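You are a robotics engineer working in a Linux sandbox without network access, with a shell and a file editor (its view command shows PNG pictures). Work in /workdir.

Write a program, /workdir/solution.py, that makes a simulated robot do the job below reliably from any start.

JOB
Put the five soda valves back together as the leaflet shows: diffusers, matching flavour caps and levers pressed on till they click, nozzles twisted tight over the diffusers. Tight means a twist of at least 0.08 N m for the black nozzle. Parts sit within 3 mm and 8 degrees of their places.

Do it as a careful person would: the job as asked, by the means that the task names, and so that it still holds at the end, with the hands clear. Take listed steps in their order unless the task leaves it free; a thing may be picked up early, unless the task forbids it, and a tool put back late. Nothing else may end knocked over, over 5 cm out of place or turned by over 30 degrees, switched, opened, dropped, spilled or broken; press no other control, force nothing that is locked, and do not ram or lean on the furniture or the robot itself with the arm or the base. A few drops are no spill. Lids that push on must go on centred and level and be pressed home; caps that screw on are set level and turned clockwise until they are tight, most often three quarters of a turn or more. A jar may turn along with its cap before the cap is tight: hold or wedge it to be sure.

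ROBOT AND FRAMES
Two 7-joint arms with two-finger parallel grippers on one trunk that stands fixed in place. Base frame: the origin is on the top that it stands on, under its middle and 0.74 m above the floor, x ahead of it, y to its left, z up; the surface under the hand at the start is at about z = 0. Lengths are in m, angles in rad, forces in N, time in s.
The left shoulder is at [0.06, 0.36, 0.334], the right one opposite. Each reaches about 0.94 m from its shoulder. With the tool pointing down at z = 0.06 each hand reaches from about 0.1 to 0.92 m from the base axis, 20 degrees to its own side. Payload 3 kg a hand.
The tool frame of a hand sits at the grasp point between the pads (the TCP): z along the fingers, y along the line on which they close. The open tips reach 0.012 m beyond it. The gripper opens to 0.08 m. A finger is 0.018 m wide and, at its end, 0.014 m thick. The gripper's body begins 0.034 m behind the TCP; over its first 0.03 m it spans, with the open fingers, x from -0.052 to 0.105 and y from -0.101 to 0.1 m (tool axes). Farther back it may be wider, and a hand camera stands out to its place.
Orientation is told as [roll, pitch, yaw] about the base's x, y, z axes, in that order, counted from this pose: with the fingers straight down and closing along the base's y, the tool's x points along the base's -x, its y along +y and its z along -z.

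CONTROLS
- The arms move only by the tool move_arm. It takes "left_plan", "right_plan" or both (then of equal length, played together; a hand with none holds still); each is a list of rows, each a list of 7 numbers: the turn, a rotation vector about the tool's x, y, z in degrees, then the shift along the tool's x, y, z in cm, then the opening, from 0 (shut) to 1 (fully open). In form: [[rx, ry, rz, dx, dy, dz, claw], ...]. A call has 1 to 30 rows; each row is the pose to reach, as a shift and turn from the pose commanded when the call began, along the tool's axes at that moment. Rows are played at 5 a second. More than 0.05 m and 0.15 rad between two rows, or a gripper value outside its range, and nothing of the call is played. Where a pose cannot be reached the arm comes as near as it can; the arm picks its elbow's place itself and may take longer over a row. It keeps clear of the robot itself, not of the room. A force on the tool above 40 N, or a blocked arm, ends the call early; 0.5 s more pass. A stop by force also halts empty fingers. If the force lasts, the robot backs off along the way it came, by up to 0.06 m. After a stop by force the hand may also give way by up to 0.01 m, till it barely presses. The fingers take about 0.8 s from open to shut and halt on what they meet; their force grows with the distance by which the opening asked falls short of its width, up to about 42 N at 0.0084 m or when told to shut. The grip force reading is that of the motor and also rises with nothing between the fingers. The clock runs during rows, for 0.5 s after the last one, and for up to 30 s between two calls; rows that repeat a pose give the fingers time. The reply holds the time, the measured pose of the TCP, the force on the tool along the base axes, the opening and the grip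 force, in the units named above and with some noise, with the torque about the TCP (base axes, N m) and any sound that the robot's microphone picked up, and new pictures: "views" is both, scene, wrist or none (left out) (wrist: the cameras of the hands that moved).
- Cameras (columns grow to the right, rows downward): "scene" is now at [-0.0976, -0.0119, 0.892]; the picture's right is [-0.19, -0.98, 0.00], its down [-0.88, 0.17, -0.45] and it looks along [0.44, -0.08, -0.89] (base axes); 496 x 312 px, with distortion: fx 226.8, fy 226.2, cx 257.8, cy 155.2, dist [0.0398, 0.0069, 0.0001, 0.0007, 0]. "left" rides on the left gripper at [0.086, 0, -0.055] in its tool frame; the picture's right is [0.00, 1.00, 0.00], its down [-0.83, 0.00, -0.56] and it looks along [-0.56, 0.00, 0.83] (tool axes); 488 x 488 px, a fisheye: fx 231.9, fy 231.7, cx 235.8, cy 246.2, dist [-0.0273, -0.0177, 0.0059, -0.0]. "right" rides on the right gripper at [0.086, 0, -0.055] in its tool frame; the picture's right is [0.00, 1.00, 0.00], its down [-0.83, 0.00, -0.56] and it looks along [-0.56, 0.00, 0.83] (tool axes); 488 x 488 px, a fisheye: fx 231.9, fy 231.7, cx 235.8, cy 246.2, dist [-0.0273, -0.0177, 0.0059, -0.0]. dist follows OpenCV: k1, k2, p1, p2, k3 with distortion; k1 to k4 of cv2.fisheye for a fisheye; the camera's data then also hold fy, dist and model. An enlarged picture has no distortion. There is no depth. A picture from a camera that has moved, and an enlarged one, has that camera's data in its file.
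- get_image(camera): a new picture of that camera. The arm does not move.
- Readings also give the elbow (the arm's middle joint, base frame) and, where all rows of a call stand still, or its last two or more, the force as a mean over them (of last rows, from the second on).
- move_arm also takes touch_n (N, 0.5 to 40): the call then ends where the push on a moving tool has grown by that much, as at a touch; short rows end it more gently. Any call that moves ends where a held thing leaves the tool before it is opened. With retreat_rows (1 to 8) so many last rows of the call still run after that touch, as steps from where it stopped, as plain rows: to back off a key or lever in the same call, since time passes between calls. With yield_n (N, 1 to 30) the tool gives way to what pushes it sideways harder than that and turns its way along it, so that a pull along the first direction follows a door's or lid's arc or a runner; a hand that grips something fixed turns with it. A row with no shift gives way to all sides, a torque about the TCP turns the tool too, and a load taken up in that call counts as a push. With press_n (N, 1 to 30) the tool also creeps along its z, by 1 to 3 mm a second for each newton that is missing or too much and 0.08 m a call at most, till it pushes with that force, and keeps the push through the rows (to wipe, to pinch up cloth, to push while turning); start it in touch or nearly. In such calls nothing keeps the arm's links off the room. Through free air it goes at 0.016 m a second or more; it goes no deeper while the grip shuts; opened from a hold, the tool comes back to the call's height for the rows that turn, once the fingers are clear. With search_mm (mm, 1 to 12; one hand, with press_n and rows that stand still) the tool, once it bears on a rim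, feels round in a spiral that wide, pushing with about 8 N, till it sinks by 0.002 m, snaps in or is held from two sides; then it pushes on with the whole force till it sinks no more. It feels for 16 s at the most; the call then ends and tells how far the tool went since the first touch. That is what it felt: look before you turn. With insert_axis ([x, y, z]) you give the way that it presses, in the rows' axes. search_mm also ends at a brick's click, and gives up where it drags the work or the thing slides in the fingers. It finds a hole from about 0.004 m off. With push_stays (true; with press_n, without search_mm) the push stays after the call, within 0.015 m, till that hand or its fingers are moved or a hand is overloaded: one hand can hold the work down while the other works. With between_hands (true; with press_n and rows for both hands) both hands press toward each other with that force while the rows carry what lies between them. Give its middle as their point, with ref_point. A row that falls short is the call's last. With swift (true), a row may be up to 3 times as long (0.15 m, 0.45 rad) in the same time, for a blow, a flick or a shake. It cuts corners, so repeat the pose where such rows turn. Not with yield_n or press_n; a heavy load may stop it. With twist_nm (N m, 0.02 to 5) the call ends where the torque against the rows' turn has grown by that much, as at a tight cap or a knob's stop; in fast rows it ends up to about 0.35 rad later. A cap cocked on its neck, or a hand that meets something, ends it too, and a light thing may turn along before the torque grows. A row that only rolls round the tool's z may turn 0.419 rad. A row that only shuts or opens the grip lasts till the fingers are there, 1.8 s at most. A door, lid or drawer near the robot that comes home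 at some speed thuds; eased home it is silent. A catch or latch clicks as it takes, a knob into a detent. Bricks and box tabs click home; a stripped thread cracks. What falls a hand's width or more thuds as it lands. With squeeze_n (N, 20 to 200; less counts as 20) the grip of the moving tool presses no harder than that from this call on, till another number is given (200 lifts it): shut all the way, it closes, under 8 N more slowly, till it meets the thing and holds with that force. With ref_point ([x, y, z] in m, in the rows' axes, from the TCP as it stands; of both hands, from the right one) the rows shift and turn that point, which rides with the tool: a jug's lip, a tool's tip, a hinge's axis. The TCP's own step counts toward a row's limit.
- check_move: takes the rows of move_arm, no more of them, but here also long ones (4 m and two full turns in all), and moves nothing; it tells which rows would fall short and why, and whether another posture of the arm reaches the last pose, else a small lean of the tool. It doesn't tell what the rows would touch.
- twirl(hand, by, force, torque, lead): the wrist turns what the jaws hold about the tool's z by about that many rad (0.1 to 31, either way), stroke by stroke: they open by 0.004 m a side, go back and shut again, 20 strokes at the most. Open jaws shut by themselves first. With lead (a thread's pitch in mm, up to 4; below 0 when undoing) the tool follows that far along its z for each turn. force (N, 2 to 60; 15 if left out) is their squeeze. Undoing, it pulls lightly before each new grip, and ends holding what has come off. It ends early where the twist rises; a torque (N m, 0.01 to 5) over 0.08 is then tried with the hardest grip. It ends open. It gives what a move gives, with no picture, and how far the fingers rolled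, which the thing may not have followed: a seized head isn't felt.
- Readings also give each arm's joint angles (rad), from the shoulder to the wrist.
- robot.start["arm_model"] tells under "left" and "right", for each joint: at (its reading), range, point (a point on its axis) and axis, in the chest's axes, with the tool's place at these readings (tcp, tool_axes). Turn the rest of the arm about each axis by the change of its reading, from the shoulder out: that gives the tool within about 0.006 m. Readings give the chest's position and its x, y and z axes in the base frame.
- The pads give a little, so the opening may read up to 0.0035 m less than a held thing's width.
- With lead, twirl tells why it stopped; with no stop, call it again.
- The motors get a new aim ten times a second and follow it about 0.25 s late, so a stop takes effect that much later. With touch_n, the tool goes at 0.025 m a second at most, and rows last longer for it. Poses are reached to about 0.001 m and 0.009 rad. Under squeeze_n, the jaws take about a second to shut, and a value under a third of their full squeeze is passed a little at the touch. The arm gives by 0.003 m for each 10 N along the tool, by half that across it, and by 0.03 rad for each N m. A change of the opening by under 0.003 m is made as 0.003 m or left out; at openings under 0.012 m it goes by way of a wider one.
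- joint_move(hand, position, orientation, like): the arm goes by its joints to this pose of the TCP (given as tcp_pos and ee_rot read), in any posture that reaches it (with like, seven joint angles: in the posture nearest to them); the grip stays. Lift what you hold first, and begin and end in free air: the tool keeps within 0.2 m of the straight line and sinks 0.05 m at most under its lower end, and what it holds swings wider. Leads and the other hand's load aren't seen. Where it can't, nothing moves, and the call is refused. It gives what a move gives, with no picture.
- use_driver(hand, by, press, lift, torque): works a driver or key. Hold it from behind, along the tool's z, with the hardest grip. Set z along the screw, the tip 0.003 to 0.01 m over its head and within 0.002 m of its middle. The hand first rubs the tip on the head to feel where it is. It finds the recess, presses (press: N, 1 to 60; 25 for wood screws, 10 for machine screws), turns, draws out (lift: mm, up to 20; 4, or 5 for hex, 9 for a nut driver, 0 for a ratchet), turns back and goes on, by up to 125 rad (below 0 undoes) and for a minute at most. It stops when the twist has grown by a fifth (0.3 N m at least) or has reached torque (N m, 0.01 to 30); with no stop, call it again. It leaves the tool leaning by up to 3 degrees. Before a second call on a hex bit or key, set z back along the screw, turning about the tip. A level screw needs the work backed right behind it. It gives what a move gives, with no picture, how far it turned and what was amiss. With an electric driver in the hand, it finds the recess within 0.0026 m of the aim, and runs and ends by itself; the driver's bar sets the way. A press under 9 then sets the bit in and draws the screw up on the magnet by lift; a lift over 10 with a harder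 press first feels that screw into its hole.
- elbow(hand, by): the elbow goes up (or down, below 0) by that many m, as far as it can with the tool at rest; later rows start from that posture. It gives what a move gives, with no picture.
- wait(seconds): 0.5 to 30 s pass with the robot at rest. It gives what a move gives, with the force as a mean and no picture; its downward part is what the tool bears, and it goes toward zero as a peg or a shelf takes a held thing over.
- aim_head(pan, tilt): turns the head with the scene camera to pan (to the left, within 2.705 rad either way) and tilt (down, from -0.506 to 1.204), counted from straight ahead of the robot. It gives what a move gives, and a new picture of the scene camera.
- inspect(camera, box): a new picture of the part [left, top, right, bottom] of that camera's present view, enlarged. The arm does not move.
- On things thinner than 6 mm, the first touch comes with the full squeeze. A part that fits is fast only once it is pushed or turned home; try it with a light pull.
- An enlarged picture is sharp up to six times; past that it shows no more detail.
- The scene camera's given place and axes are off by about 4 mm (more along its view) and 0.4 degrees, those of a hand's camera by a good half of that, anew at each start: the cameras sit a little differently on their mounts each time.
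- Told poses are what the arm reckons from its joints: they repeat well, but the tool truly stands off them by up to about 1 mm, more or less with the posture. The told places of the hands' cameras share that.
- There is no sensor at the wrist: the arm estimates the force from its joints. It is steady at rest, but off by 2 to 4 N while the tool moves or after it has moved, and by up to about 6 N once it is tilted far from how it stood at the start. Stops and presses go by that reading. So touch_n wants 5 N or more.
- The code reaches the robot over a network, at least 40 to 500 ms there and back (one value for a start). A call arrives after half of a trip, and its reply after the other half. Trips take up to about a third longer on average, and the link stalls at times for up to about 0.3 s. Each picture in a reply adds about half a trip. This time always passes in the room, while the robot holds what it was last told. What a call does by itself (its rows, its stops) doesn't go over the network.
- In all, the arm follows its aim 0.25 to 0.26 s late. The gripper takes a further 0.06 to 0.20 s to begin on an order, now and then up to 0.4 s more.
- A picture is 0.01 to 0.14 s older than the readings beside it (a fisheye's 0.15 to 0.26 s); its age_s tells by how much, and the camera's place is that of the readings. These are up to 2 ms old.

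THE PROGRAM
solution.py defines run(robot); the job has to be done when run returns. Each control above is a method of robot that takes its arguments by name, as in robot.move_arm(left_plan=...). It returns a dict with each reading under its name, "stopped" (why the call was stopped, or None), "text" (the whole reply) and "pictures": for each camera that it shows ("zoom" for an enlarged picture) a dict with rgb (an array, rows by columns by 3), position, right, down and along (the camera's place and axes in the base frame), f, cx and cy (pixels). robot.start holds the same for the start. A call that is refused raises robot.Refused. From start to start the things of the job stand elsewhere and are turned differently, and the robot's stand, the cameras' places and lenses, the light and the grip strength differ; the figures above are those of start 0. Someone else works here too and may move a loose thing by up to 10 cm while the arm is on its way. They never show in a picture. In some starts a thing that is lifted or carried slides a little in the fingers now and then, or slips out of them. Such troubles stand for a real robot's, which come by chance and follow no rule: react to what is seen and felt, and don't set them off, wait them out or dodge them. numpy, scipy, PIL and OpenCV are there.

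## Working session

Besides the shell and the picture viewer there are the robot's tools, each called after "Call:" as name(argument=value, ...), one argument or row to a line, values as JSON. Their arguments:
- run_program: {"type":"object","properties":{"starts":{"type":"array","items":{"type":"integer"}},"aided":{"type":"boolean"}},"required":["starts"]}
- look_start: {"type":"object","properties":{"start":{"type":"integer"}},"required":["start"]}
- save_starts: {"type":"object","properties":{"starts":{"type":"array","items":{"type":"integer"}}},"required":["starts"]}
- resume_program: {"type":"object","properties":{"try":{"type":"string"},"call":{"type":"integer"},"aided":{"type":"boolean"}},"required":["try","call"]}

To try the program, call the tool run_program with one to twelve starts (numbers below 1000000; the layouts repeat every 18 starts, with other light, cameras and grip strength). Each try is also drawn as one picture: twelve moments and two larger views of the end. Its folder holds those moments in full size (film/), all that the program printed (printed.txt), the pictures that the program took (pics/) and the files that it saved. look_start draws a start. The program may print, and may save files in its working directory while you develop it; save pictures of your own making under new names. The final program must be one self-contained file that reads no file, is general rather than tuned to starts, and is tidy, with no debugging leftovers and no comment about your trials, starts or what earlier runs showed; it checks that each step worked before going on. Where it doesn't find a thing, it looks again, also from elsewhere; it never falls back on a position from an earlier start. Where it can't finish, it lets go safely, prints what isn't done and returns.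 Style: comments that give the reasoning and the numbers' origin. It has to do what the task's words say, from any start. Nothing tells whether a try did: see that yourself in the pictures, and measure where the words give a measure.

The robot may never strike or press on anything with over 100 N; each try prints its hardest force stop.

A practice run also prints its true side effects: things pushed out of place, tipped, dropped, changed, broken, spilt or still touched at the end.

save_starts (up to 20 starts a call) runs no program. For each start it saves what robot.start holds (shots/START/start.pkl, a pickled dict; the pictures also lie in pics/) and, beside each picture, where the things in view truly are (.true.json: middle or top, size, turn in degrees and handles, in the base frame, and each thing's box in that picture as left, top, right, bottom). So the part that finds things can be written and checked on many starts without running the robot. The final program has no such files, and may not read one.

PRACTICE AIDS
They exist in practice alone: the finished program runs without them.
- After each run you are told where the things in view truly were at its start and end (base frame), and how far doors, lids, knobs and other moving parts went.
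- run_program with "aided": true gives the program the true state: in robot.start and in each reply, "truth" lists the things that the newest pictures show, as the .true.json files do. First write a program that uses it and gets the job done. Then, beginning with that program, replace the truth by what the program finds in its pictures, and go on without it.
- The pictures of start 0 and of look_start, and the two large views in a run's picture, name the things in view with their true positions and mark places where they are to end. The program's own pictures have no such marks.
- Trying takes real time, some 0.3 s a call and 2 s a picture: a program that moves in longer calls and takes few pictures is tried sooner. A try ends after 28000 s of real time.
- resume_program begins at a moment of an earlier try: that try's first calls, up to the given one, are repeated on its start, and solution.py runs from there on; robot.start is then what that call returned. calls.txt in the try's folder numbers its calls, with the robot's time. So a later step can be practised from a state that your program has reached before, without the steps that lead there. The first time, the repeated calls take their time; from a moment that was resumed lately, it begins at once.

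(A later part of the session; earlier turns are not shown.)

View /workdir/runs/002_start0/film.png

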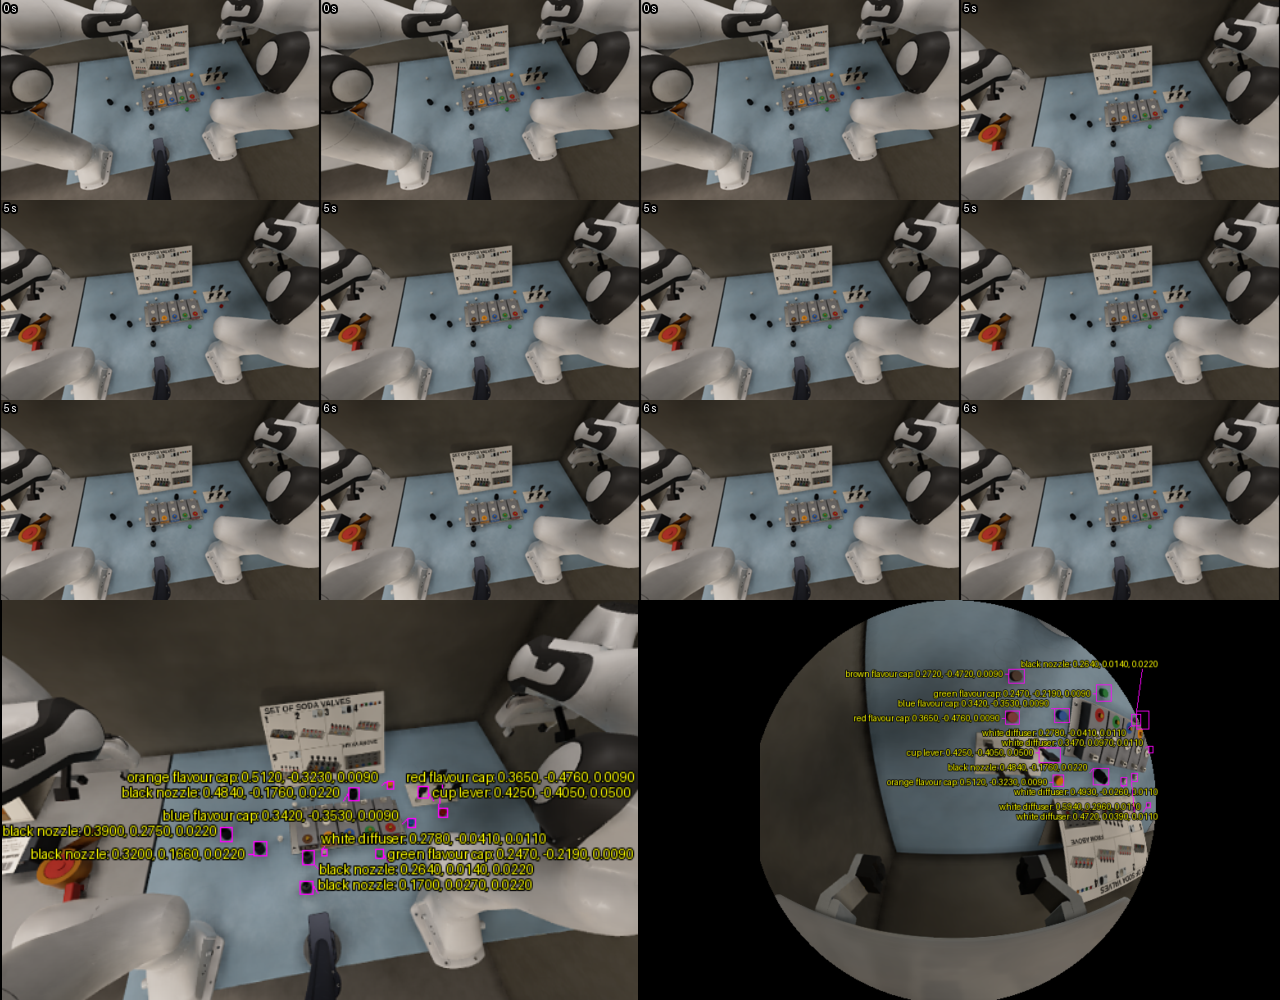

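```bash
cd /workdir; mkdir -p tools; cat > tools/mont.py <<'EOF'
import sys,cv2,numpy as np
# mont.py out cols scale files...
out,cols,sc=sys.argv[1],int(sys.argv[2]),float(sys.argv[3])
ims=[]
for f in sys.argv[4:]:
    im=cv2.imread(f); im=cv2.resize(im,None,fx=sc,fy=sc,interpolation=cv2.INTER_CUBIC if sc>1 else cv2.INTER_AREA)
    cv2.putText(im,f.split('/')[-1][:-4],(3,14),0,0.45,(0,255,255),1); ims.append(im)
H=max(i.shape[0] for i in ims);W=max(i.shape[1] for i in ims)
rows=(len(ims)+cols-1)//cols
M=np.zeros((rows*H,cols*W,3),np.uint8)
for k,i in enumerate(ims): M[k//cols*H:k//cols*H+i.shape[0],k%cols*W:k%cols*W+i.shape[1]]=i
cv2.imwrite(out,M)
EOF
P=runs/002_start0/pics; python3 tools/mont.py /tmp/a.png 2 1.8 $P/00[5-8]_zoom.png;  python3 tools/mont.py /tmp/b.png 2 1.8 $P/004_zoom.png $P/009_zoom.png $P/010_zoom.png
```

```text
(no output)
```

View /tmp/a.png

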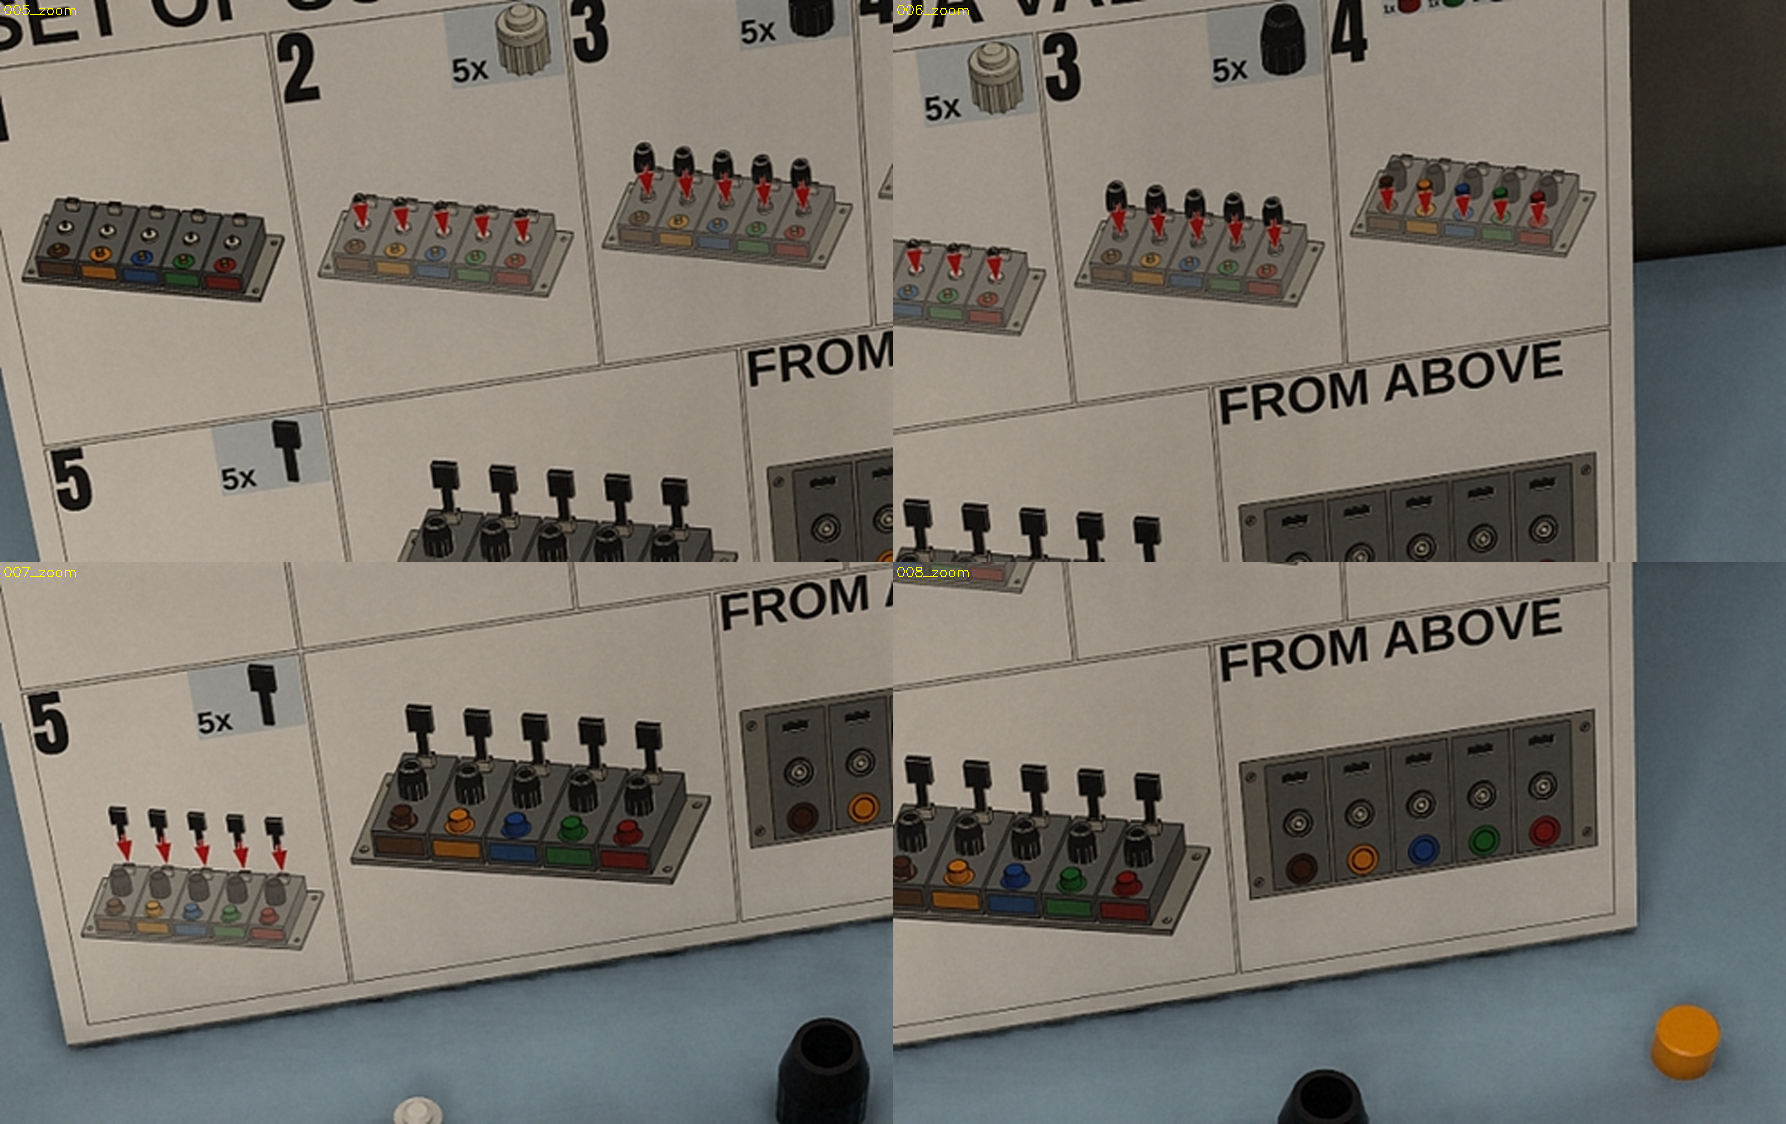

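View /tmp/b.png

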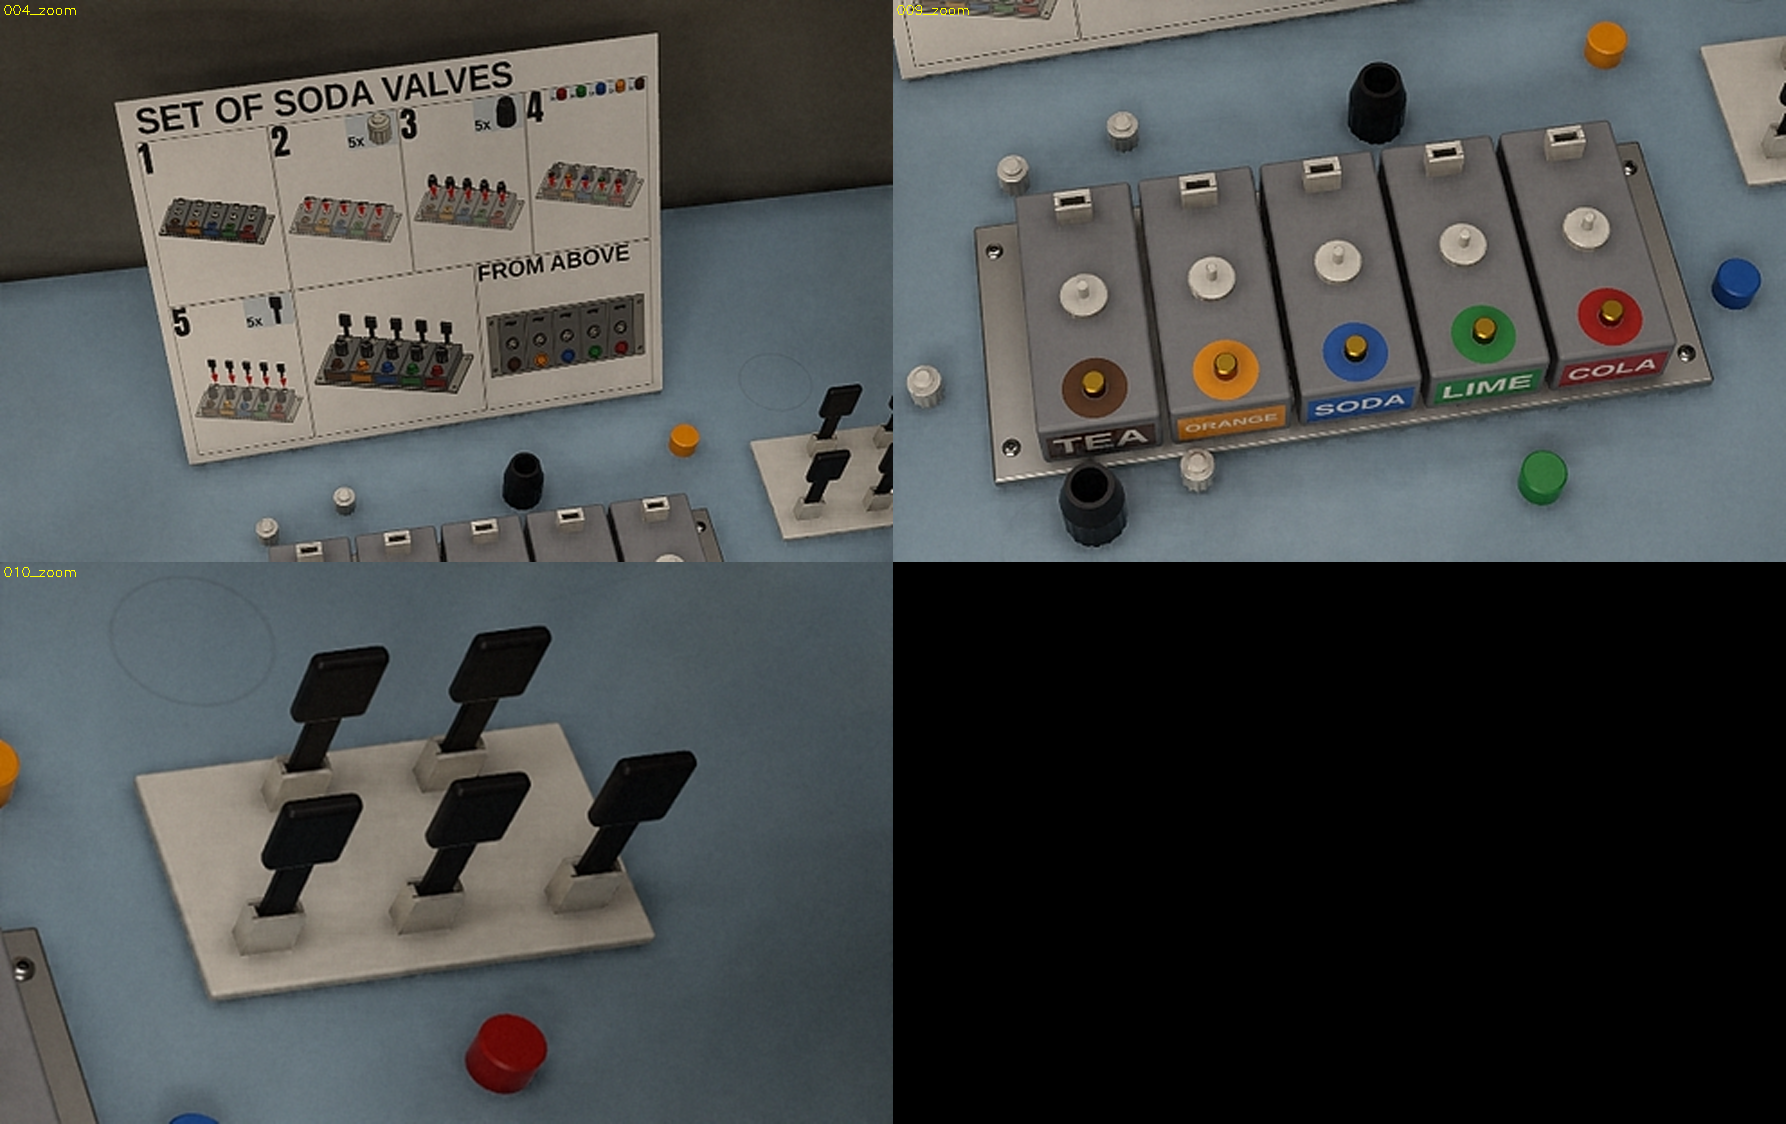

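```bash
cd /workdir; python3 -c "
import json,numpy as np,cv2,pickle
M=np.full((900,1400,3),255,np.uint8)
col={'white':(160,160,160),'black':(0,0,0),'cup':(255,0,255)}
for s in range(18):
    T={}
    for c in ('scene','left','right'):
        for t in json.load(open(f'shots/{s}/pics/000_{c}.true.json'))['things']:
            T[(t['name'],tuple(t['centre']))]=t
    print(s,len(T),{(t['name'].split()[-1],tuple(t['size']),t['tilt'],tuple(t['foot_top_z'])) for t in T.values()},[(t['centre'],t['yaw']) for t in T.values() if 'lever' in t['name']])
    d=pickle.load(open(f'shots/{s}/start.pkl','rb'))
    print('    ',[(c,p['f'],p['rgb'].shape[:2],p['model']) for c,p in d['pictures'].items()],d['pictures']['scene']['position'])
    for t in T.values():
        x,y,_=t['centre']; cv2.circle(M,(int(700-y*1000),int(850-x*1000)),int(t['size'][0]*300),col.get(t['name'].split()[0],(0,0,255)),-1)
for g in np.arange(-0.7,0.71,0.1):
    cv2.line(M,(int(700-g*1000),0),(int(700-g*1000),900),(200,255,200),1); cv2.putText(M,'%.1f'%g,(int(700-g*1000),890),0,0.5,(0,0,0))
    cv2.line(M,(0,int(850-g*1000)),(1400,int(850-g*1000)),(200,255,200),1); cv2.putText(M,'%.1f'%g,(0,int(850-g*1000)),0,0.5,(0,0,0))
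cv2.circle(M,(340,790),80,(255,0,0));cv2.circle(M,(1060,790),80,(255,0,0))
cv2.imwrite('/tmp/a.png',M)
"
```

```text
0 16 {('nozzle', (0.033, 0.034, 0.043), 0, (0.0, 0.043)), ('cap', (0.024, 0.024, 0.017), 0, (0.0, 0.017)), ('lever', (0.028, 0.008, 0.088), 0, (0.006, 0.094)), ('diffuser', (0.018, 0.018, 0.022), 0, (0.0, 0.022))} [([0.425, -0.405, 0.05], -90.0)]
     [('scene', 226.8, (312, 496), 'radial'), ('right', 231.9, (488, 488), 'fisheye'), ('left', 231.9, (488, 488), 'fisheye')] [-0.0976 -0.0119  0.892 ]
1 16 {('nozzle', (0.033, 0.034, 0.043), 0, (0.0, 0.043)), ('cap', (0.024, 0.024, 0.017), 0, (0.0, 0.017)), ('lever', (0.028, 0.008, 0.088), 0, (0.006, 0.094)), ('diffuser', (0.018, 0.018, 0.022), 0, (0.0, 0.022))} [([0.425, -0.405, 0.05], -90.0), ([0.425, -0.465, 0.05], -90.0)]
     [('scene', 181.8, (312, 496), 'radial'), ('right', 231.9, (488, 488), 'fisheye'), ('left', 231.9, (488, 488), 'fisheye')] [-0.0984 -0.0139  0.8916]
2 16 {('nozzle', (0.033, 0.034, 0.043), 0, (0.0, 0.043)), ('cap', (0.024, 0.024, 0.017), 0, (0.0, 0.017)), ('lever', (0.028, 0.008, 0.088), 0, (0.006, 0.094)), ('diffuser', (0.018, 0.018, 0.022), 0, (0.0, 0.022))} [([0.375, -0.155, 0.05], -90.0)]
     [('scene', 197.0, (312, 496), 'radial'), ('right', 231.9, (488, 488), 'fisheye'), ('left', 231.9, (488, 488), 'fisheye')] [-0.1006  0.0213  0.8916]
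3 16 {('nozzle', (0.033, 0.034, 0.043), 0, (0.0, 0.043)), ('cap', (0.024, 0.024, 0.017), 0, (0.0, 0.017)), ('lever', (0.028, 0.008, 0.088), 0, (0.006, 0.094)), ('diffuser', (0.018, 0.018, 0.022), 0, (0.0, 0.022))} [([0.425, -0.305, 0.05], -90.0), ([0.425, -0.365, 0.05], -90.0), ([0.425, -0.425, 0.05], -90.0)]
     [('scene', 194.3, (312, 496), 'radial'), ('right', 231.9, (488, 488), 'fisheye'), ('left', 231.9, (488, 488), 'fisheye')] [-0.0949 -0.0027  0.8934]
4 16 {('nozzle', (0.033, 0.034, 0.043), 0, (0.0, 0.043)), ('cap', (0.024, 0.024, 0.017), 0, (0.0, 0.017)), ('lever', (0.028, 0.008, 0.088), 0, (0.006, 0.094)), ('diffuser', (0.018, 0.018, 0.022), 0, (0.0, 0.022))} [([0.425, -0.405, 0.05], -90.0)]
     [('scene', 246.0, (312, 496), 'radial'), ('right', 231.9, (488, 488), 'fisheye'), ('left', 231.9, (488, 488), 'fisheye')] [-0.0978 -0.0202  0.8937]
5 16 {('nozzle', (0.033, 0.034, 0.043), 0, (0.0, 0.043)), ('cap', (0.024, 0.024, 0.017), 0, (0.0, 0.017)), ('lever', (0.028, 0.008, 0.088), 0, (0.006, 0.094)), ('diffuser', (0.018, 0.018, 0.022), 0, (0.0, 0.022))} [([0.425, -0.405, 0.05], -90.0), ([0.425, -0.465, 0.05], -90.0), ([0.425, -0.525, 0.05], -90.0), ([0.485, -0.435, 0.05], -90.0)]
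     [('scene', 192.5, (312, 496), 'radial'), ('right', 231.9, (488, 488), 'fisheye'), ('left', 231.9, (488, 488), 'fisheye')] [-9.500e-02 -5.000e-04  8.932e-01]
6 16 {('nozzle', (0.033, 0.034, 0.043), 0, (0.0, 0.043)), ('cap', (0.024, 0.024, 0.017), 0, (0.0, 0.017)), ('lever', (0.028, 0.008, 0.088), 0, (0.006, 0.094)), ('diffuser', (0.018, 0.018, 0.022), 0, (0.0, 0.022))} [([0.425, -0.305, 0.05], -90.0), ([0.425, -0.365, 0.05], -90.0)]
     [('scene', 235.9, (312, 496), 'radial'), ('right', 231.9, (488, 488), 'fisheye'), ('left', 231.9, (488, 488), 'fisheye')] [-0.0958 -0.0065  0.8928]
7 16 {('nozzle', (0.033, 0.034, 0.043), 0, (0.0, 0.043)), ('cap', (0.024, 0.024, 0.017), 0, (0.0, 0.017)), ('lever', (0.028, 0.008, 0.088), 0, (0.006, 0.094)), ('diffuser', (0.018, 0.018, 0.022), 0, (0.0, 0.022))} [([0.425, -0.305, 0.05], -90.0)]
     [('scene', 222.3, (312, 496), 'radial'), ('right', 231.9, (488, 488), 'fisheye'), ('left', 231.9, (488, 488), 'fisheye')] [-0.0974 -0.0018  0.8897]
8 16 {('nozzle', (0.033, 0.034, 0.043), 0, (0.0, 0.043)), ('cap', (0.024, 0.024, 0.017), 0, (0.0, 0.017)), ('lever', (0.028, 0.008, 0.088), 0, (0.006, 0.094)), ('diffuser', (0.018, 0.018, 0.022), 0, (0.0, 0.022))} [([0.425, -0.305, 0.05], -90.0)]
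     [('scene', 211.5, (312, 496), 'radial'), ('right', 231.9, (488, 488), 'fisheye'), ('left', 231.9, (488, 488), 'fisheye')] [-0.0954 -0.0029  0.893 ]
9 16 {('nozzle', (0.033, 0.034, 0.043), 0, (0.0, 0.043)), ('cap', (0.024, 0.024, 0.017), 0, (0.0, 0.017)), ('lever', (0.028, 0.008, 0.088), 0, (0.006, 0.094)), ('diffuser', (0.018, 0.018, 0.022), 0, (0.0, 0.022))} [([0.425, -0.305, 0.05], -90.0)]
     [('scene', 214.0, (312, 496), 'radial'), ('right', 231.9, (488, 488), 'fisheye'), ('left', 231.9, (488, 488), 'fisheye')] [-0.0972  0.0055  0.8915]
10 16 {('nozzle', (0.033, 0.034, 0.043), 0, (0.0, 0.043)), ('cap', (0.024, 0.024, 0.017), 0, (0.0, 0.017)), ('lever', (0.028, 0.008, 0.088), 0, (0.006, 0.094)), ('diffuser', (0.018, 0.018, 0.022), 0, (0.0, 0.022))} [([0.425, -0.205, 0.05], -90.0), ([0.425, -0.265, 0.05], -90.0)]
     [('scene', 216.4, (312, 496), 'radial'), ('right', 231.9, (488, 488), 'fisheye'), ('left', 231.9, (488, 488), 'fisheye')] [-9.460e-02  2.000e-04  8.936e-01]
11 16 {('nozzle', (0.033, 0.034, 0.043), 0, (0.0, 0.043)), ('cap', (0.024, 0.024, 0.017), 0, (0.0, 0.017)), ('lever', (0.028, 0.008, 0.088), 0, (0.006, 0.094)), ('diffuser', (0.018, 0.018, 0.022), 0, (0.0, 0.022))} [([0.425, -0.205, 0.05], -90.0)]
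     [('scene', 226.7, (312, 496), 'radial'), ('right', 231.9, (488, 488), 'fisheye'), ('left', 231.9, (488, 488), 'fisheye')] [-0.0961  0.0246  0.8968]
12 16 {('nozzle', (0.033, 0.034, 0.043), 0, (0.0, 0.043)), ('cap', (0.024, 0.024, 0.017), 0, (0.0, 0.017)), ('lever', (0.028, 0.008, 0.088), 0, (0.006, 0.094)), ('diffuser', (0.018, 0.018, 0.022), 0, (0.0, 0.022))} [([0.425, -0.405, 0.05], -90.0), ([0.425, -0.465, 0.05], -90.0)]
     [('scene', 227.2, (312, 496), 'radial'), ('right', 231.9, (488, 488), 'fisheye'), ('left', 231.9, (488, 488), 'fisheye')] [-0.0947 -0.0113  0.8945]
13 16 {('nozzle', (0.033, 0.034, 0.043), 0, (0.0, 0.043)), ('cap', (0.024, 0.024, 0.017), 0, (0.0, 0.017)), ('lever', (0.028, 0.008, 0.088), 0, (0.006, 0.094)), ('diffuser', (0.018, 0.018, 0.022), 0, (0.0, 0.022))} [([0.425, -0.205, 0.05], -90.0), ([0.425, -0.265, 0.05], -90.0)]
     [('scene', 220.1, (312, 496), 'radial'), ('right', 231.9, (488, 488), 'fisheye'), ('left', 231.9, (488, 488), 'fisheye')] [-0.0957  0.0022  0.8926]
14 16 {('nozzle', (0.033, 0.034, 0.043), 0, (0.0, 0.043)), ('cap', (0.024, 0.024, 0.017), 0, (0.0, 0.017)), ('lever', (0.028, 0.008, 0.088), 0, (0.006, 0.094)), ('diffuser', (0.018, 0.018, 0.022), 0, (0.0, 0.022))} [([0.375, -0.505, 0.05], -90.0), ([0.375, -0.565, 0.05], -90.0)]
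     [('scene', 189.4, (312, 496), 'radial'), ('right', 231.9, (488, 488), 'fisheye'), ('left', 231.9, (488, 488), 'fisheye')] [-0.0965 -0.019   0.8945]
15 16 {('nozzle', (0.033, 0.034, 0.043), 0, (0.0, 0.043)), ('cap', (0.024, 0.024, 0.017), 0, (0.0, 0.017)), ('lever', (0.028, 0.008, 0.088), 0, (0.006, 0.094)), ('diffuser', (0.018, 0.018, 0.022), 0, (0.0, 0.022))} [([0.425, -0.305, 0.05], -90.0)]
     [('scene', 247.8, (312, 496), 'radial'), ('right', 231.9, (488, 488), 'fisheye'), ('left', 231.9, (488, 488), 'fisheye')] [-0.0969  0.0022  0.8916]
16 16 {('nozzle', (0.033, 0.034, 0.043), 0, (0.0, 0.043)), ('cap', (0.024, 0.024, 0.017), 0, (0.0, 0.017)), ('lever', (0.028, 0.008, 0.088), 0, (0.006, 0.094)), ('diffuser', (0.018, 0.018, 0.022), 0, (0.0, 0.022))} [([0.425, -0.305, 0.05], -90.0), ([0.425, -0.365, 0.05], -90.0)]
     [('scene', 192.4, (312, 496), 'radial'), ('right', 231.9, (488, 488), 'fisheye'), ('left', 231.9, (488, 488), 'fisheye')] [-0.0968  0.0011  0.8916]
17 16 {('nozzle', (0.033, 0.034, 0.043), 0, (0.0, 0.043)), ('cap', (0.024, 0.024, 0.017), 0, (0.0, 0.017)), ('lever', (0.028, 0.008, 0.088), 0, (0.006, 0.094)), ('diffuser', (0.018, 0.018, 0.022), 0, (0.0, 0.022))} [([0.375, -0.255, 0.05], -90.0)]
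     [('scene', 239.5, (312, 496), 'radial'), ('right', 231.9, (488, 488), 'fisheye'), ('left', 231.9, (488, 488), 'fisheye')] [-0.1017 -0.0026  0.8875]
```

View /tmp/a.png

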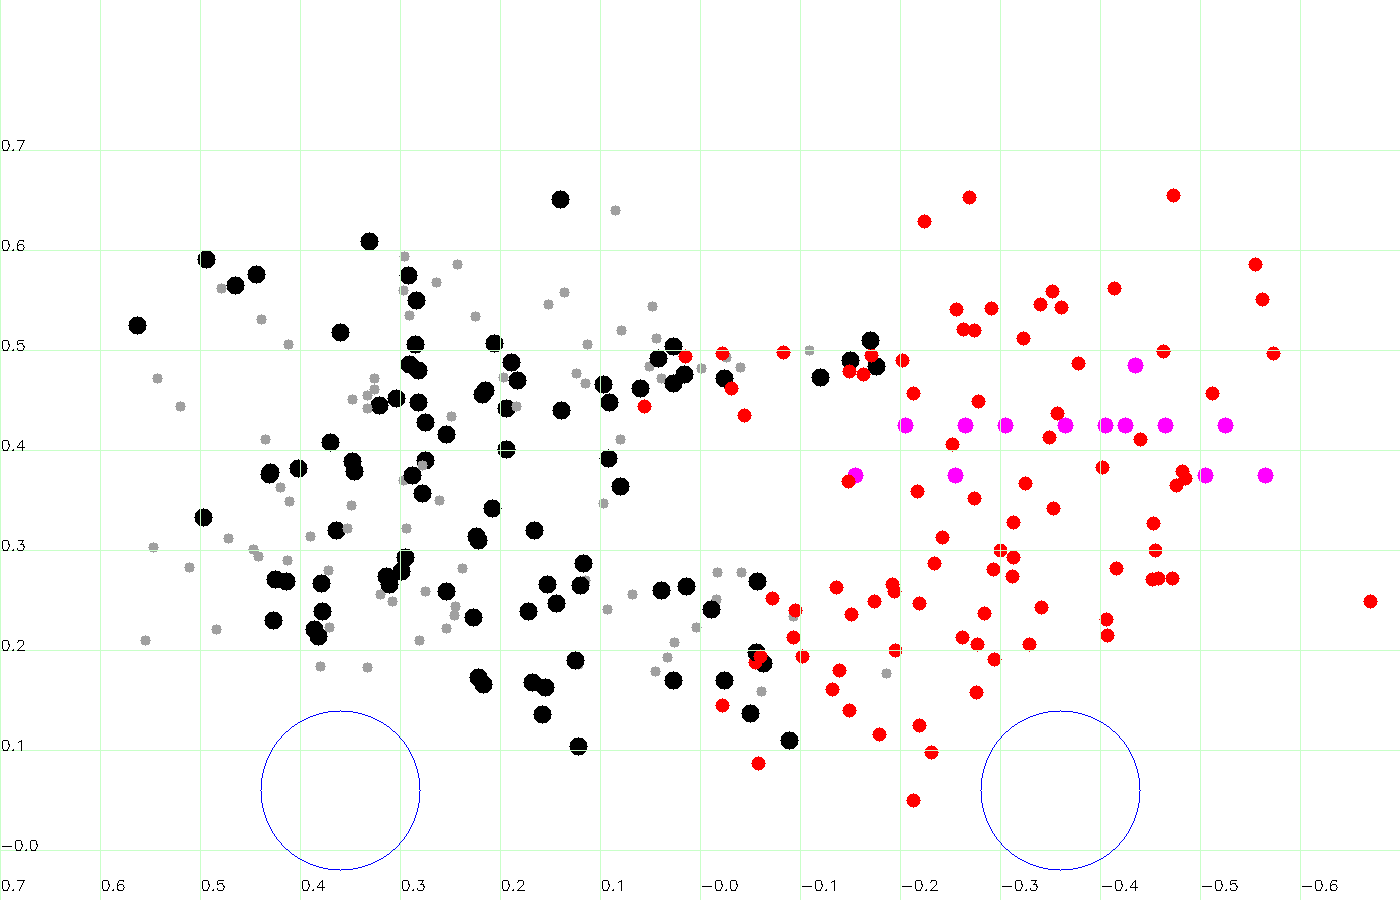

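Call:
look_start(
  start=4,
)

```text
clock: 0.0
left_tcp_pos: [0.6133, 0.1004, 0.3659]
left_ee_rot: [0.0, 0.0, 0.0]
left_contact_force: [0.0, 0.0, 0.0]
left_torque: [0.0, 0.0, 0.0]
left_finger_gap: 0.08
left_grip_force: 0.1
left_joint angles: [0.372, 0.169, 0.072, 1.763, -0.012, 1.21, 0.447]
left_elbow: [0.1831, 0.3058, 0.6318]
right_tcp_pos: [0.4966, -0.3326, 0.3334]
right_ee_rot: [0.0, -0.001, 0.002]
right_contact_force: [0.0, 0.0, 0.0]
right_torque: [0.0, 0.0, 0.0]
right_finger_gap: 0.08
right_grip_force: 0.1
right_joint angles: [0.012, -0.333, 0.047, 2.423, 0.017, 1.049, 0.047]
right_elbow: [0.0349, -0.356, 0.6599]
chest position: [-0.0001, 0.0001, 0.3339]
chest axes: [[1.0, 0.0, 0.0], [0.0, 1.0, 0.0], [0.0, 0.0, 1.0]]
head pan, tilt: [-0.316, 1.075]
pictures: runs/003_start4/pics/000_scene.png, runs/003_start4/pics/000_right.png, runs/003_start4/pics/000_left.png
```

```bash
cd /workdir; cat > tools/base.py <<'EOF'
import numpy as np, pickle, cv2
from scipy.spatial.transform import Rotation as Rot
R0=np.diag([-1.,1,-1])
def Rz(a): return Rot.from_euler('z',a).as_matrix()
def down(yaw,pitch=0): return Rz(yaw)@R0@Rot.from_euler('y',pitch).as_matrix()
def proj(pic,P):
    d=np.atleast_2d(P)-pic['position']; x,y,z=d@pic['right'],d@pic['down'],d@pic['along']
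    m=pic.get('model'); fy=pic.get('fy',pic['f'])
    if m=='fisheye':
        r=np.hypot(x,y)+1e-12; t=np.arctan2(r,z); k=pic['dist']; td=t*(1+k[0]*t**2+k[1]*t**4+k[2]*t**6+k[3]*t**8); a,b=x/r*td,y/r*td
    else:
        a,b=x/z,y/z
        if m=='radial':
            k=pic['dist']; r2=a*a+b*b; g=1+k[0]*r2+k[1]*r2**2+k[4]*r2**3
            a,b=a*g+2*k[2]*a*b+k[3]*(r2+2*a*a),b*g+k[2]*(r2+2*b*b)+2*k[3]*a*b
    return np.c_[pic['cx']+pic['f']*a,pic['cy']+fy*b]
class B:
    def __init__(s,robot):
        s.robot=robot; s.r=robot.start; s.cmd={h:s.pose(h) for h in ('left','right')}; s.log=[]; s.claw={h:min(1,s.r[h+'_finger_gap']/0.08) if s.r[h+'_grip_force']<5 else 0 for h in s.cmd}
    def pose(s,h): return np.array(s.r[h+'_tcp_pos']),Rot.from_euler('xyz',s.r[h+'_ee_rot']).as_matrix()@R0
    def show(s,h,tag=''):
        r=s.r
        extra=[l for l in r['text'].split('\n') if not l.startswith(('clock','left_','right_','chest','head pan'))]
        print(tag,r['clock'],*[r[h+k] for k in ('_tcp_pos','_ee_rot','_contact_force','_torque','_finger_gap','_grip_force')],r['stopped'],extra)
    def call(s,name,h,tag='',**kw):
        r=getattr(s.robot,name)(**kw)
        if 'clock' in r: s.r=r; s.show(h,tag or name)
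        s.log.append((tag,r)); return r
    def go(s,h,p=None,R=None,claw=None,hold=0,step=0.045,tag='',**kw):
        p0,Ra=s.cmd[h]; p=p0 if p is None else np.array(p); R=Ra if R is None else R
        if claw is not None: s.claw[h]=claw
        d=Ra.T@(p-p0); rv=Rot.from_matrix(Ra.T@R).as_rotvec()
        n=int(max(np.linalg.norm(d)/step,np.linalg.norm(rv)/0.14))+1
        rows=[[*np.degrees(rv*k/n),*(d*100*k/n),s.claw[h]] for k in range(1,n+1)]
        rows+=[rows[-1]]*hold
        r=s.call('move_arm',h,tag,**{h+'_plan':[[float(v) for v in w] for w in rows]},**kw); s.cmd[h]=(p,R)
        if r['stopped'] or 'press_n' in kw: s.cmd[h]=s.pose(h)
        return r
    def jm(s,h,p,R,**kw):
        r=s.call('joint_move',h,hand=h,position=list(map(float,p)),orientation=[float(v) for v in Rot.from_matrix(R@R0.T).as_euler('xyz')],**kw); s.cmd[h]=(np.array(p),R); return r
    def zoom(s,cam,pic,P,w,hh=None,tag='z'):
        u,v=proj(pic,P)[0]; hh=hh or w
        return s.call('inspect','left',tag,camera=cam,box=[int(u-w),int(v-hh),int(u+w),int(v+hh)])
    def save(s): pickle.dump(s.log,open('log.pkl','wb'))
EOF
cat tools/base.py > solution.py; cat >> solution.py <<'EOF'
def run(robot):
    b=B(robot)
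    b.go('left',[0.4,0.3,0.45]); b.go('right',[0.4,-0.45,0.35])
    pic=b.call('aim_head','left',pan=0.1,tilt=0.6)['pictures']['scene']
    P=np.array([0.42,0.05,0.52]); d=P-pic['position']; d/=np.linalg.norm(d)
    z=np.cross(d,[0,0,1.]); z/=np.linalg.norm(z); R=np.c_[np.cross(d,z),d,z]
    for k,a in enumerate([0,90,180,270]):
        Rk=R@Rz(np.radians(a))
        try:
            b.jm('left',P+z*0.04,Rk); b.go('left',claw=1 if k<2 else 0.3,hold=4,tag='side')
            b.zoom('scene',pic,P-z*0.03,80,50,tag='grip')
        except robot.Refused as e: print(e)
    try:
        b.jm('left',P,np.c_[-np.cross(z,d),z,-d]); b.go('left',hold=2,tag='side'); b.zoom('scene',pic,P,80,50,tag='grip')
    except robot.Refused as e: print(e)
    b.jm('left',[0.4,0.4,0.35],R0)
    for yaw,p in [(0,[0.38,-0.13,0.2]),(0,[0.36,-0.13,0.11]),(1.5,[0.36,-0.13,0.11]),(3.0,[0.36,-0.13,0.11]),(1.5,[0.36,-0.25,0.11]),(0,[0.36,-0.25,0.11]),(-1.5,[0.36,-0.13,0.11]),(0,[0.36,-0.0,0.11])]:
        b.go('right',p,down(yaw),hold=3,views='wrist',tag='blk')
    b.save()
EOF
```

```text
(no output)
```

Call:
run_program(
  starts=[0],
)

```text
start 0: the program ran to its end; ended at 55 s after 25 calls; force stops 0; side effects: none; picture: runs/004_start0/film.png
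truly, at the start (base frame, m): white diffuser middle [0.347, 0.097, 0.011], turned -175.0 degrees; white diffuser middle [0.278, -0.041, 0.011], turned -128.0 degrees; white diffuser middle [0.594, 0.296, 0.011], turned 70.0 degrees; white diffuser middle [0.493, -0.026, 0.011], turned 111.0 degrees; white diffuser middle [0.472, 0.039, 0.011], turned -174.0 degrees; black nozzle middle [0.39, 0.275, 0.022], turned -32.0 degrees; black nozzle middle [0.264, 0.014, 0.022], turned -69.0 degrees; black nozzle middle [0.32, 0.166, 0.022], turned -40.0 degrees; black nozzle middle [0.17, 0.027, 0.022], turned 72.0 degrees; black nozzle middle [0.484, -0.176, 0.022], turned 136.0 degrees; brown flavour cap middle [0.272, -0.472, 0.009], turned -142.0 degrees; orange flavour cap middle [0.512, -0.323, 0.009], turned 150.0 degrees; blue flavour cap middle [0.342, -0.353, 0.009], turned -178.0 degrees; green flavour cap middle [0.247, -0.219, 0.009], turned 23.0 degrees; red flavour cap middle [0.365, -0.476, 0.009], turned 130.0 degrees; cup lever middle [0.425, -0.405, 0.05], turned -90.0 degrees
truly, at the end (base frame, m): white diffuser middle [0.347, 0.097, 0.011], turned -175.0 degrees; white diffuser middle [0.278, -0.041, 0.011], turned -128.0 degrees; white diffuser middle [0.594, 0.296, 0.011], turned 70.0 degrees; white diffuser middle [0.493, -0.026, 0.011], turned 111.0 degrees; white diffuser middle [0.472, 0.039, 0.011], turned -174.0 degrees; black nozzle middle [0.39, 0.275, 0.022], turned -32.0 degrees; black nozzle middle [0.264, 0.014, 0.022], turned -69.0 degrees; black nozzle middle [0.32, 0.166, 0.022], turned -40.0 degrees; black nozzle middle [0.17, 0.027, 0.022], turned 72.0 degrees; black nozzle middle [0.484, -0.176, 0.022], turned 136.0 degrees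; orange flavour cap middle [0.512, -0.323, 0.009], turned 150.0 degrees; blue flavour cap middle [0.342, -0.353, 0.009], turned -178.0 degrees; green flavour cap middle [0.247, -0.219, 0.009], turned 23.0 degrees; red flavour cap middle [0.365, -0.476, 0.009], turned 130.0 degrees; cup lever middle [0.425, -0.405, 0.05], turned -90.0 degrees; cup lever middle [0.425, -0.465, 0.05], turned -90.0 degrees
eft joints allow a turn about the tool's z of: [2.094, -3.491]"]
joint_move 12.3 [0.4229, 0.0104, 0.5198] [1.574, -0.693, -3.063] [3.1, 1.2, 0.6] [0.21, -0.03, -0.37] 0.08 0.1 None []
side 13.8 [0.4228, 0.0103, 0.5199] [1.574, -0.694, -3.063] [3.1, 1.2, 0.7] [0.21, -0.03, -0.37] 0.08 0.0 None ["left joints allow a turn about the tool's z of: [0.698, -5.061]"]
joint_move 20.9 [0.4232, 0.0101, 0.5197] [1.576, 0.88, -3.051] [0.7, 0.8, 1.3] [0.31, -0.02, -0.06] 0.08 0.0 None []
side 23.0 [0.4232, 0.0101, 0.5197] [1.576, 0.874, -3.051] [0.6, 1.1, 1.0] [0.19, 0.02, -0.14] 0.0236 0.0 None ["left joints allow a turn about the tool's z of: [5.236, -0.349]"]
joint_move 25.9 [0.4233, 0.0102, 0.5196] [-1.574, 0.697, 0.08] [0.1, 0.9, 0.9] [0.11, -0.09, 0.05] 0.0236 0.1 None []
side 27.4 [0.4232, 0.0102, 0.5197] [-1.574, 0.698, 0.08] [0.1, 1.0, 1.0] [0.11, -0.11, 0.07] 0.0236 0.0 None ["left joints allow a turn about the tool's z of: [3.84, -1.92]"]
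it found no way there; nothing moved
joint_move 30.4 [0.3994, 0.4, 0.3499] [0.0, -0.004, -0.002] [1.1, 0.4, -0.8] [0.12, -0.03, -0.06] 0.0236 0.1 None []
blk 33.2 [0.3797, -0.1299, 0.2005] [0.0, 0.0, 0.0] [0.9, 1.4, -0.5] [-0.07, 0.01, 0.16] 0.08 0.1 None ["right joints allow a turn about the tool's z of: [2.269, -4.189]"]
blk 35.0 [0.3599, -0.1299, 0.1106] [0.0, 0.0, 0.0] [0.7, 1.0, -0.2] [-0.03, -0.01, 0.02] 0.08 0.0 None ["right joints allow a turn about the tool's z of: [1.396, -4.189]"]
blk 38.4 [0.3599, -0.1298, 0.1099] [-0.003, 0.0, 1.501] [0.2, 1.0, -0.5] [-0.06, 0.0, 0.0] 0.08 0.0 None ["right joints allow a turn about the tool's z of: [2.793, -2.793]"]
blk 41.8 [0.3606, -0.1299, 0.1097] [-0.003, -0.002, 3.0] [0.0, 1.2, -0.7] [-0.14, 0.01, 0.1] 0.08 0.1 None ["right joints allow a turn about the tool's z of: [4.363, -1.222]"]
blk 45.2 [0.3599, -0.2495, 0.1097] [-0.002, -0.003, 1.501] [-0.2, 0.9, 0.9] [-0.09, 0.05, 0.0] 0.08 0.1 None ["right joints allow a turn about the tool's z of: [4.014, -2.443]"]
blk 48.6 [0.36, -0.2502, 0.1097] [0.004, -0.003, 0.003] [-0.3, 1.2, 0.3] [-0.09, -0.11, 0.08] 0.08 0.1 None ["right joints allow a turn about the tool's z of: [2.443, -4.014]"]
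blk 52.0 [0.3598, -0.1297, 0.1093] [0.0, 0.002, -1.501] [0.4, 1.1, 0.3] [-0.03, 0.0, 0.01] 0.08 0.0 None ["right joints allow a turn about the tool's z of: [0.698, -6.283]"]
blk 55.4 [0.3602, -0.0001, 0.1101] [0.0, -0.004, 0.0] [-0.9, 1.2, 0.9] [-0.08, -0.06, 0.05] 0.08 0.0 None ["right joints allow a turn about the tool's z of: [1.92, -4.363]"]
```

```bash
cd /workdir; P=runs/004_start0/pics; ls $P/*png runs/004_start0; python3 tools/mont.py /tmp/a.png 2 1.6 $P/*_zoom.png;  python3 tools/mont.py /tmp/b.png 4 0.9 $P/0[12]*_right.png
```

```text
runs/004_start0/pics/000_left.png
runs/004_start0/pics/000_right.png
runs/004_start0/pics/000_scene.png
runs/004_start0/pics/003_scene.png
runs/004_start0/pics/006_zoom.png
runs/004_start0/pics/010_zoom.png
runs/004_start0/pics/014_zoom.png
runs/004_start0/pics/018_zoom.png
runs/004_start0/pics/021_right.png
runs/004_start0/pics/023_right.png
runs/004_start0/pics/024_right.png
runs/004_start0/pics/026_right.png
runs/004_start0/pics/027_right.png
runs/004_start0/pics/029_right.png
runs/004_start0/pics/030_right.png
runs/004_start0/pics/032_right.png

runs/004_start0:
calls.txt
film
film.png
log.pkl
pics
printed.txt
solution.py
```

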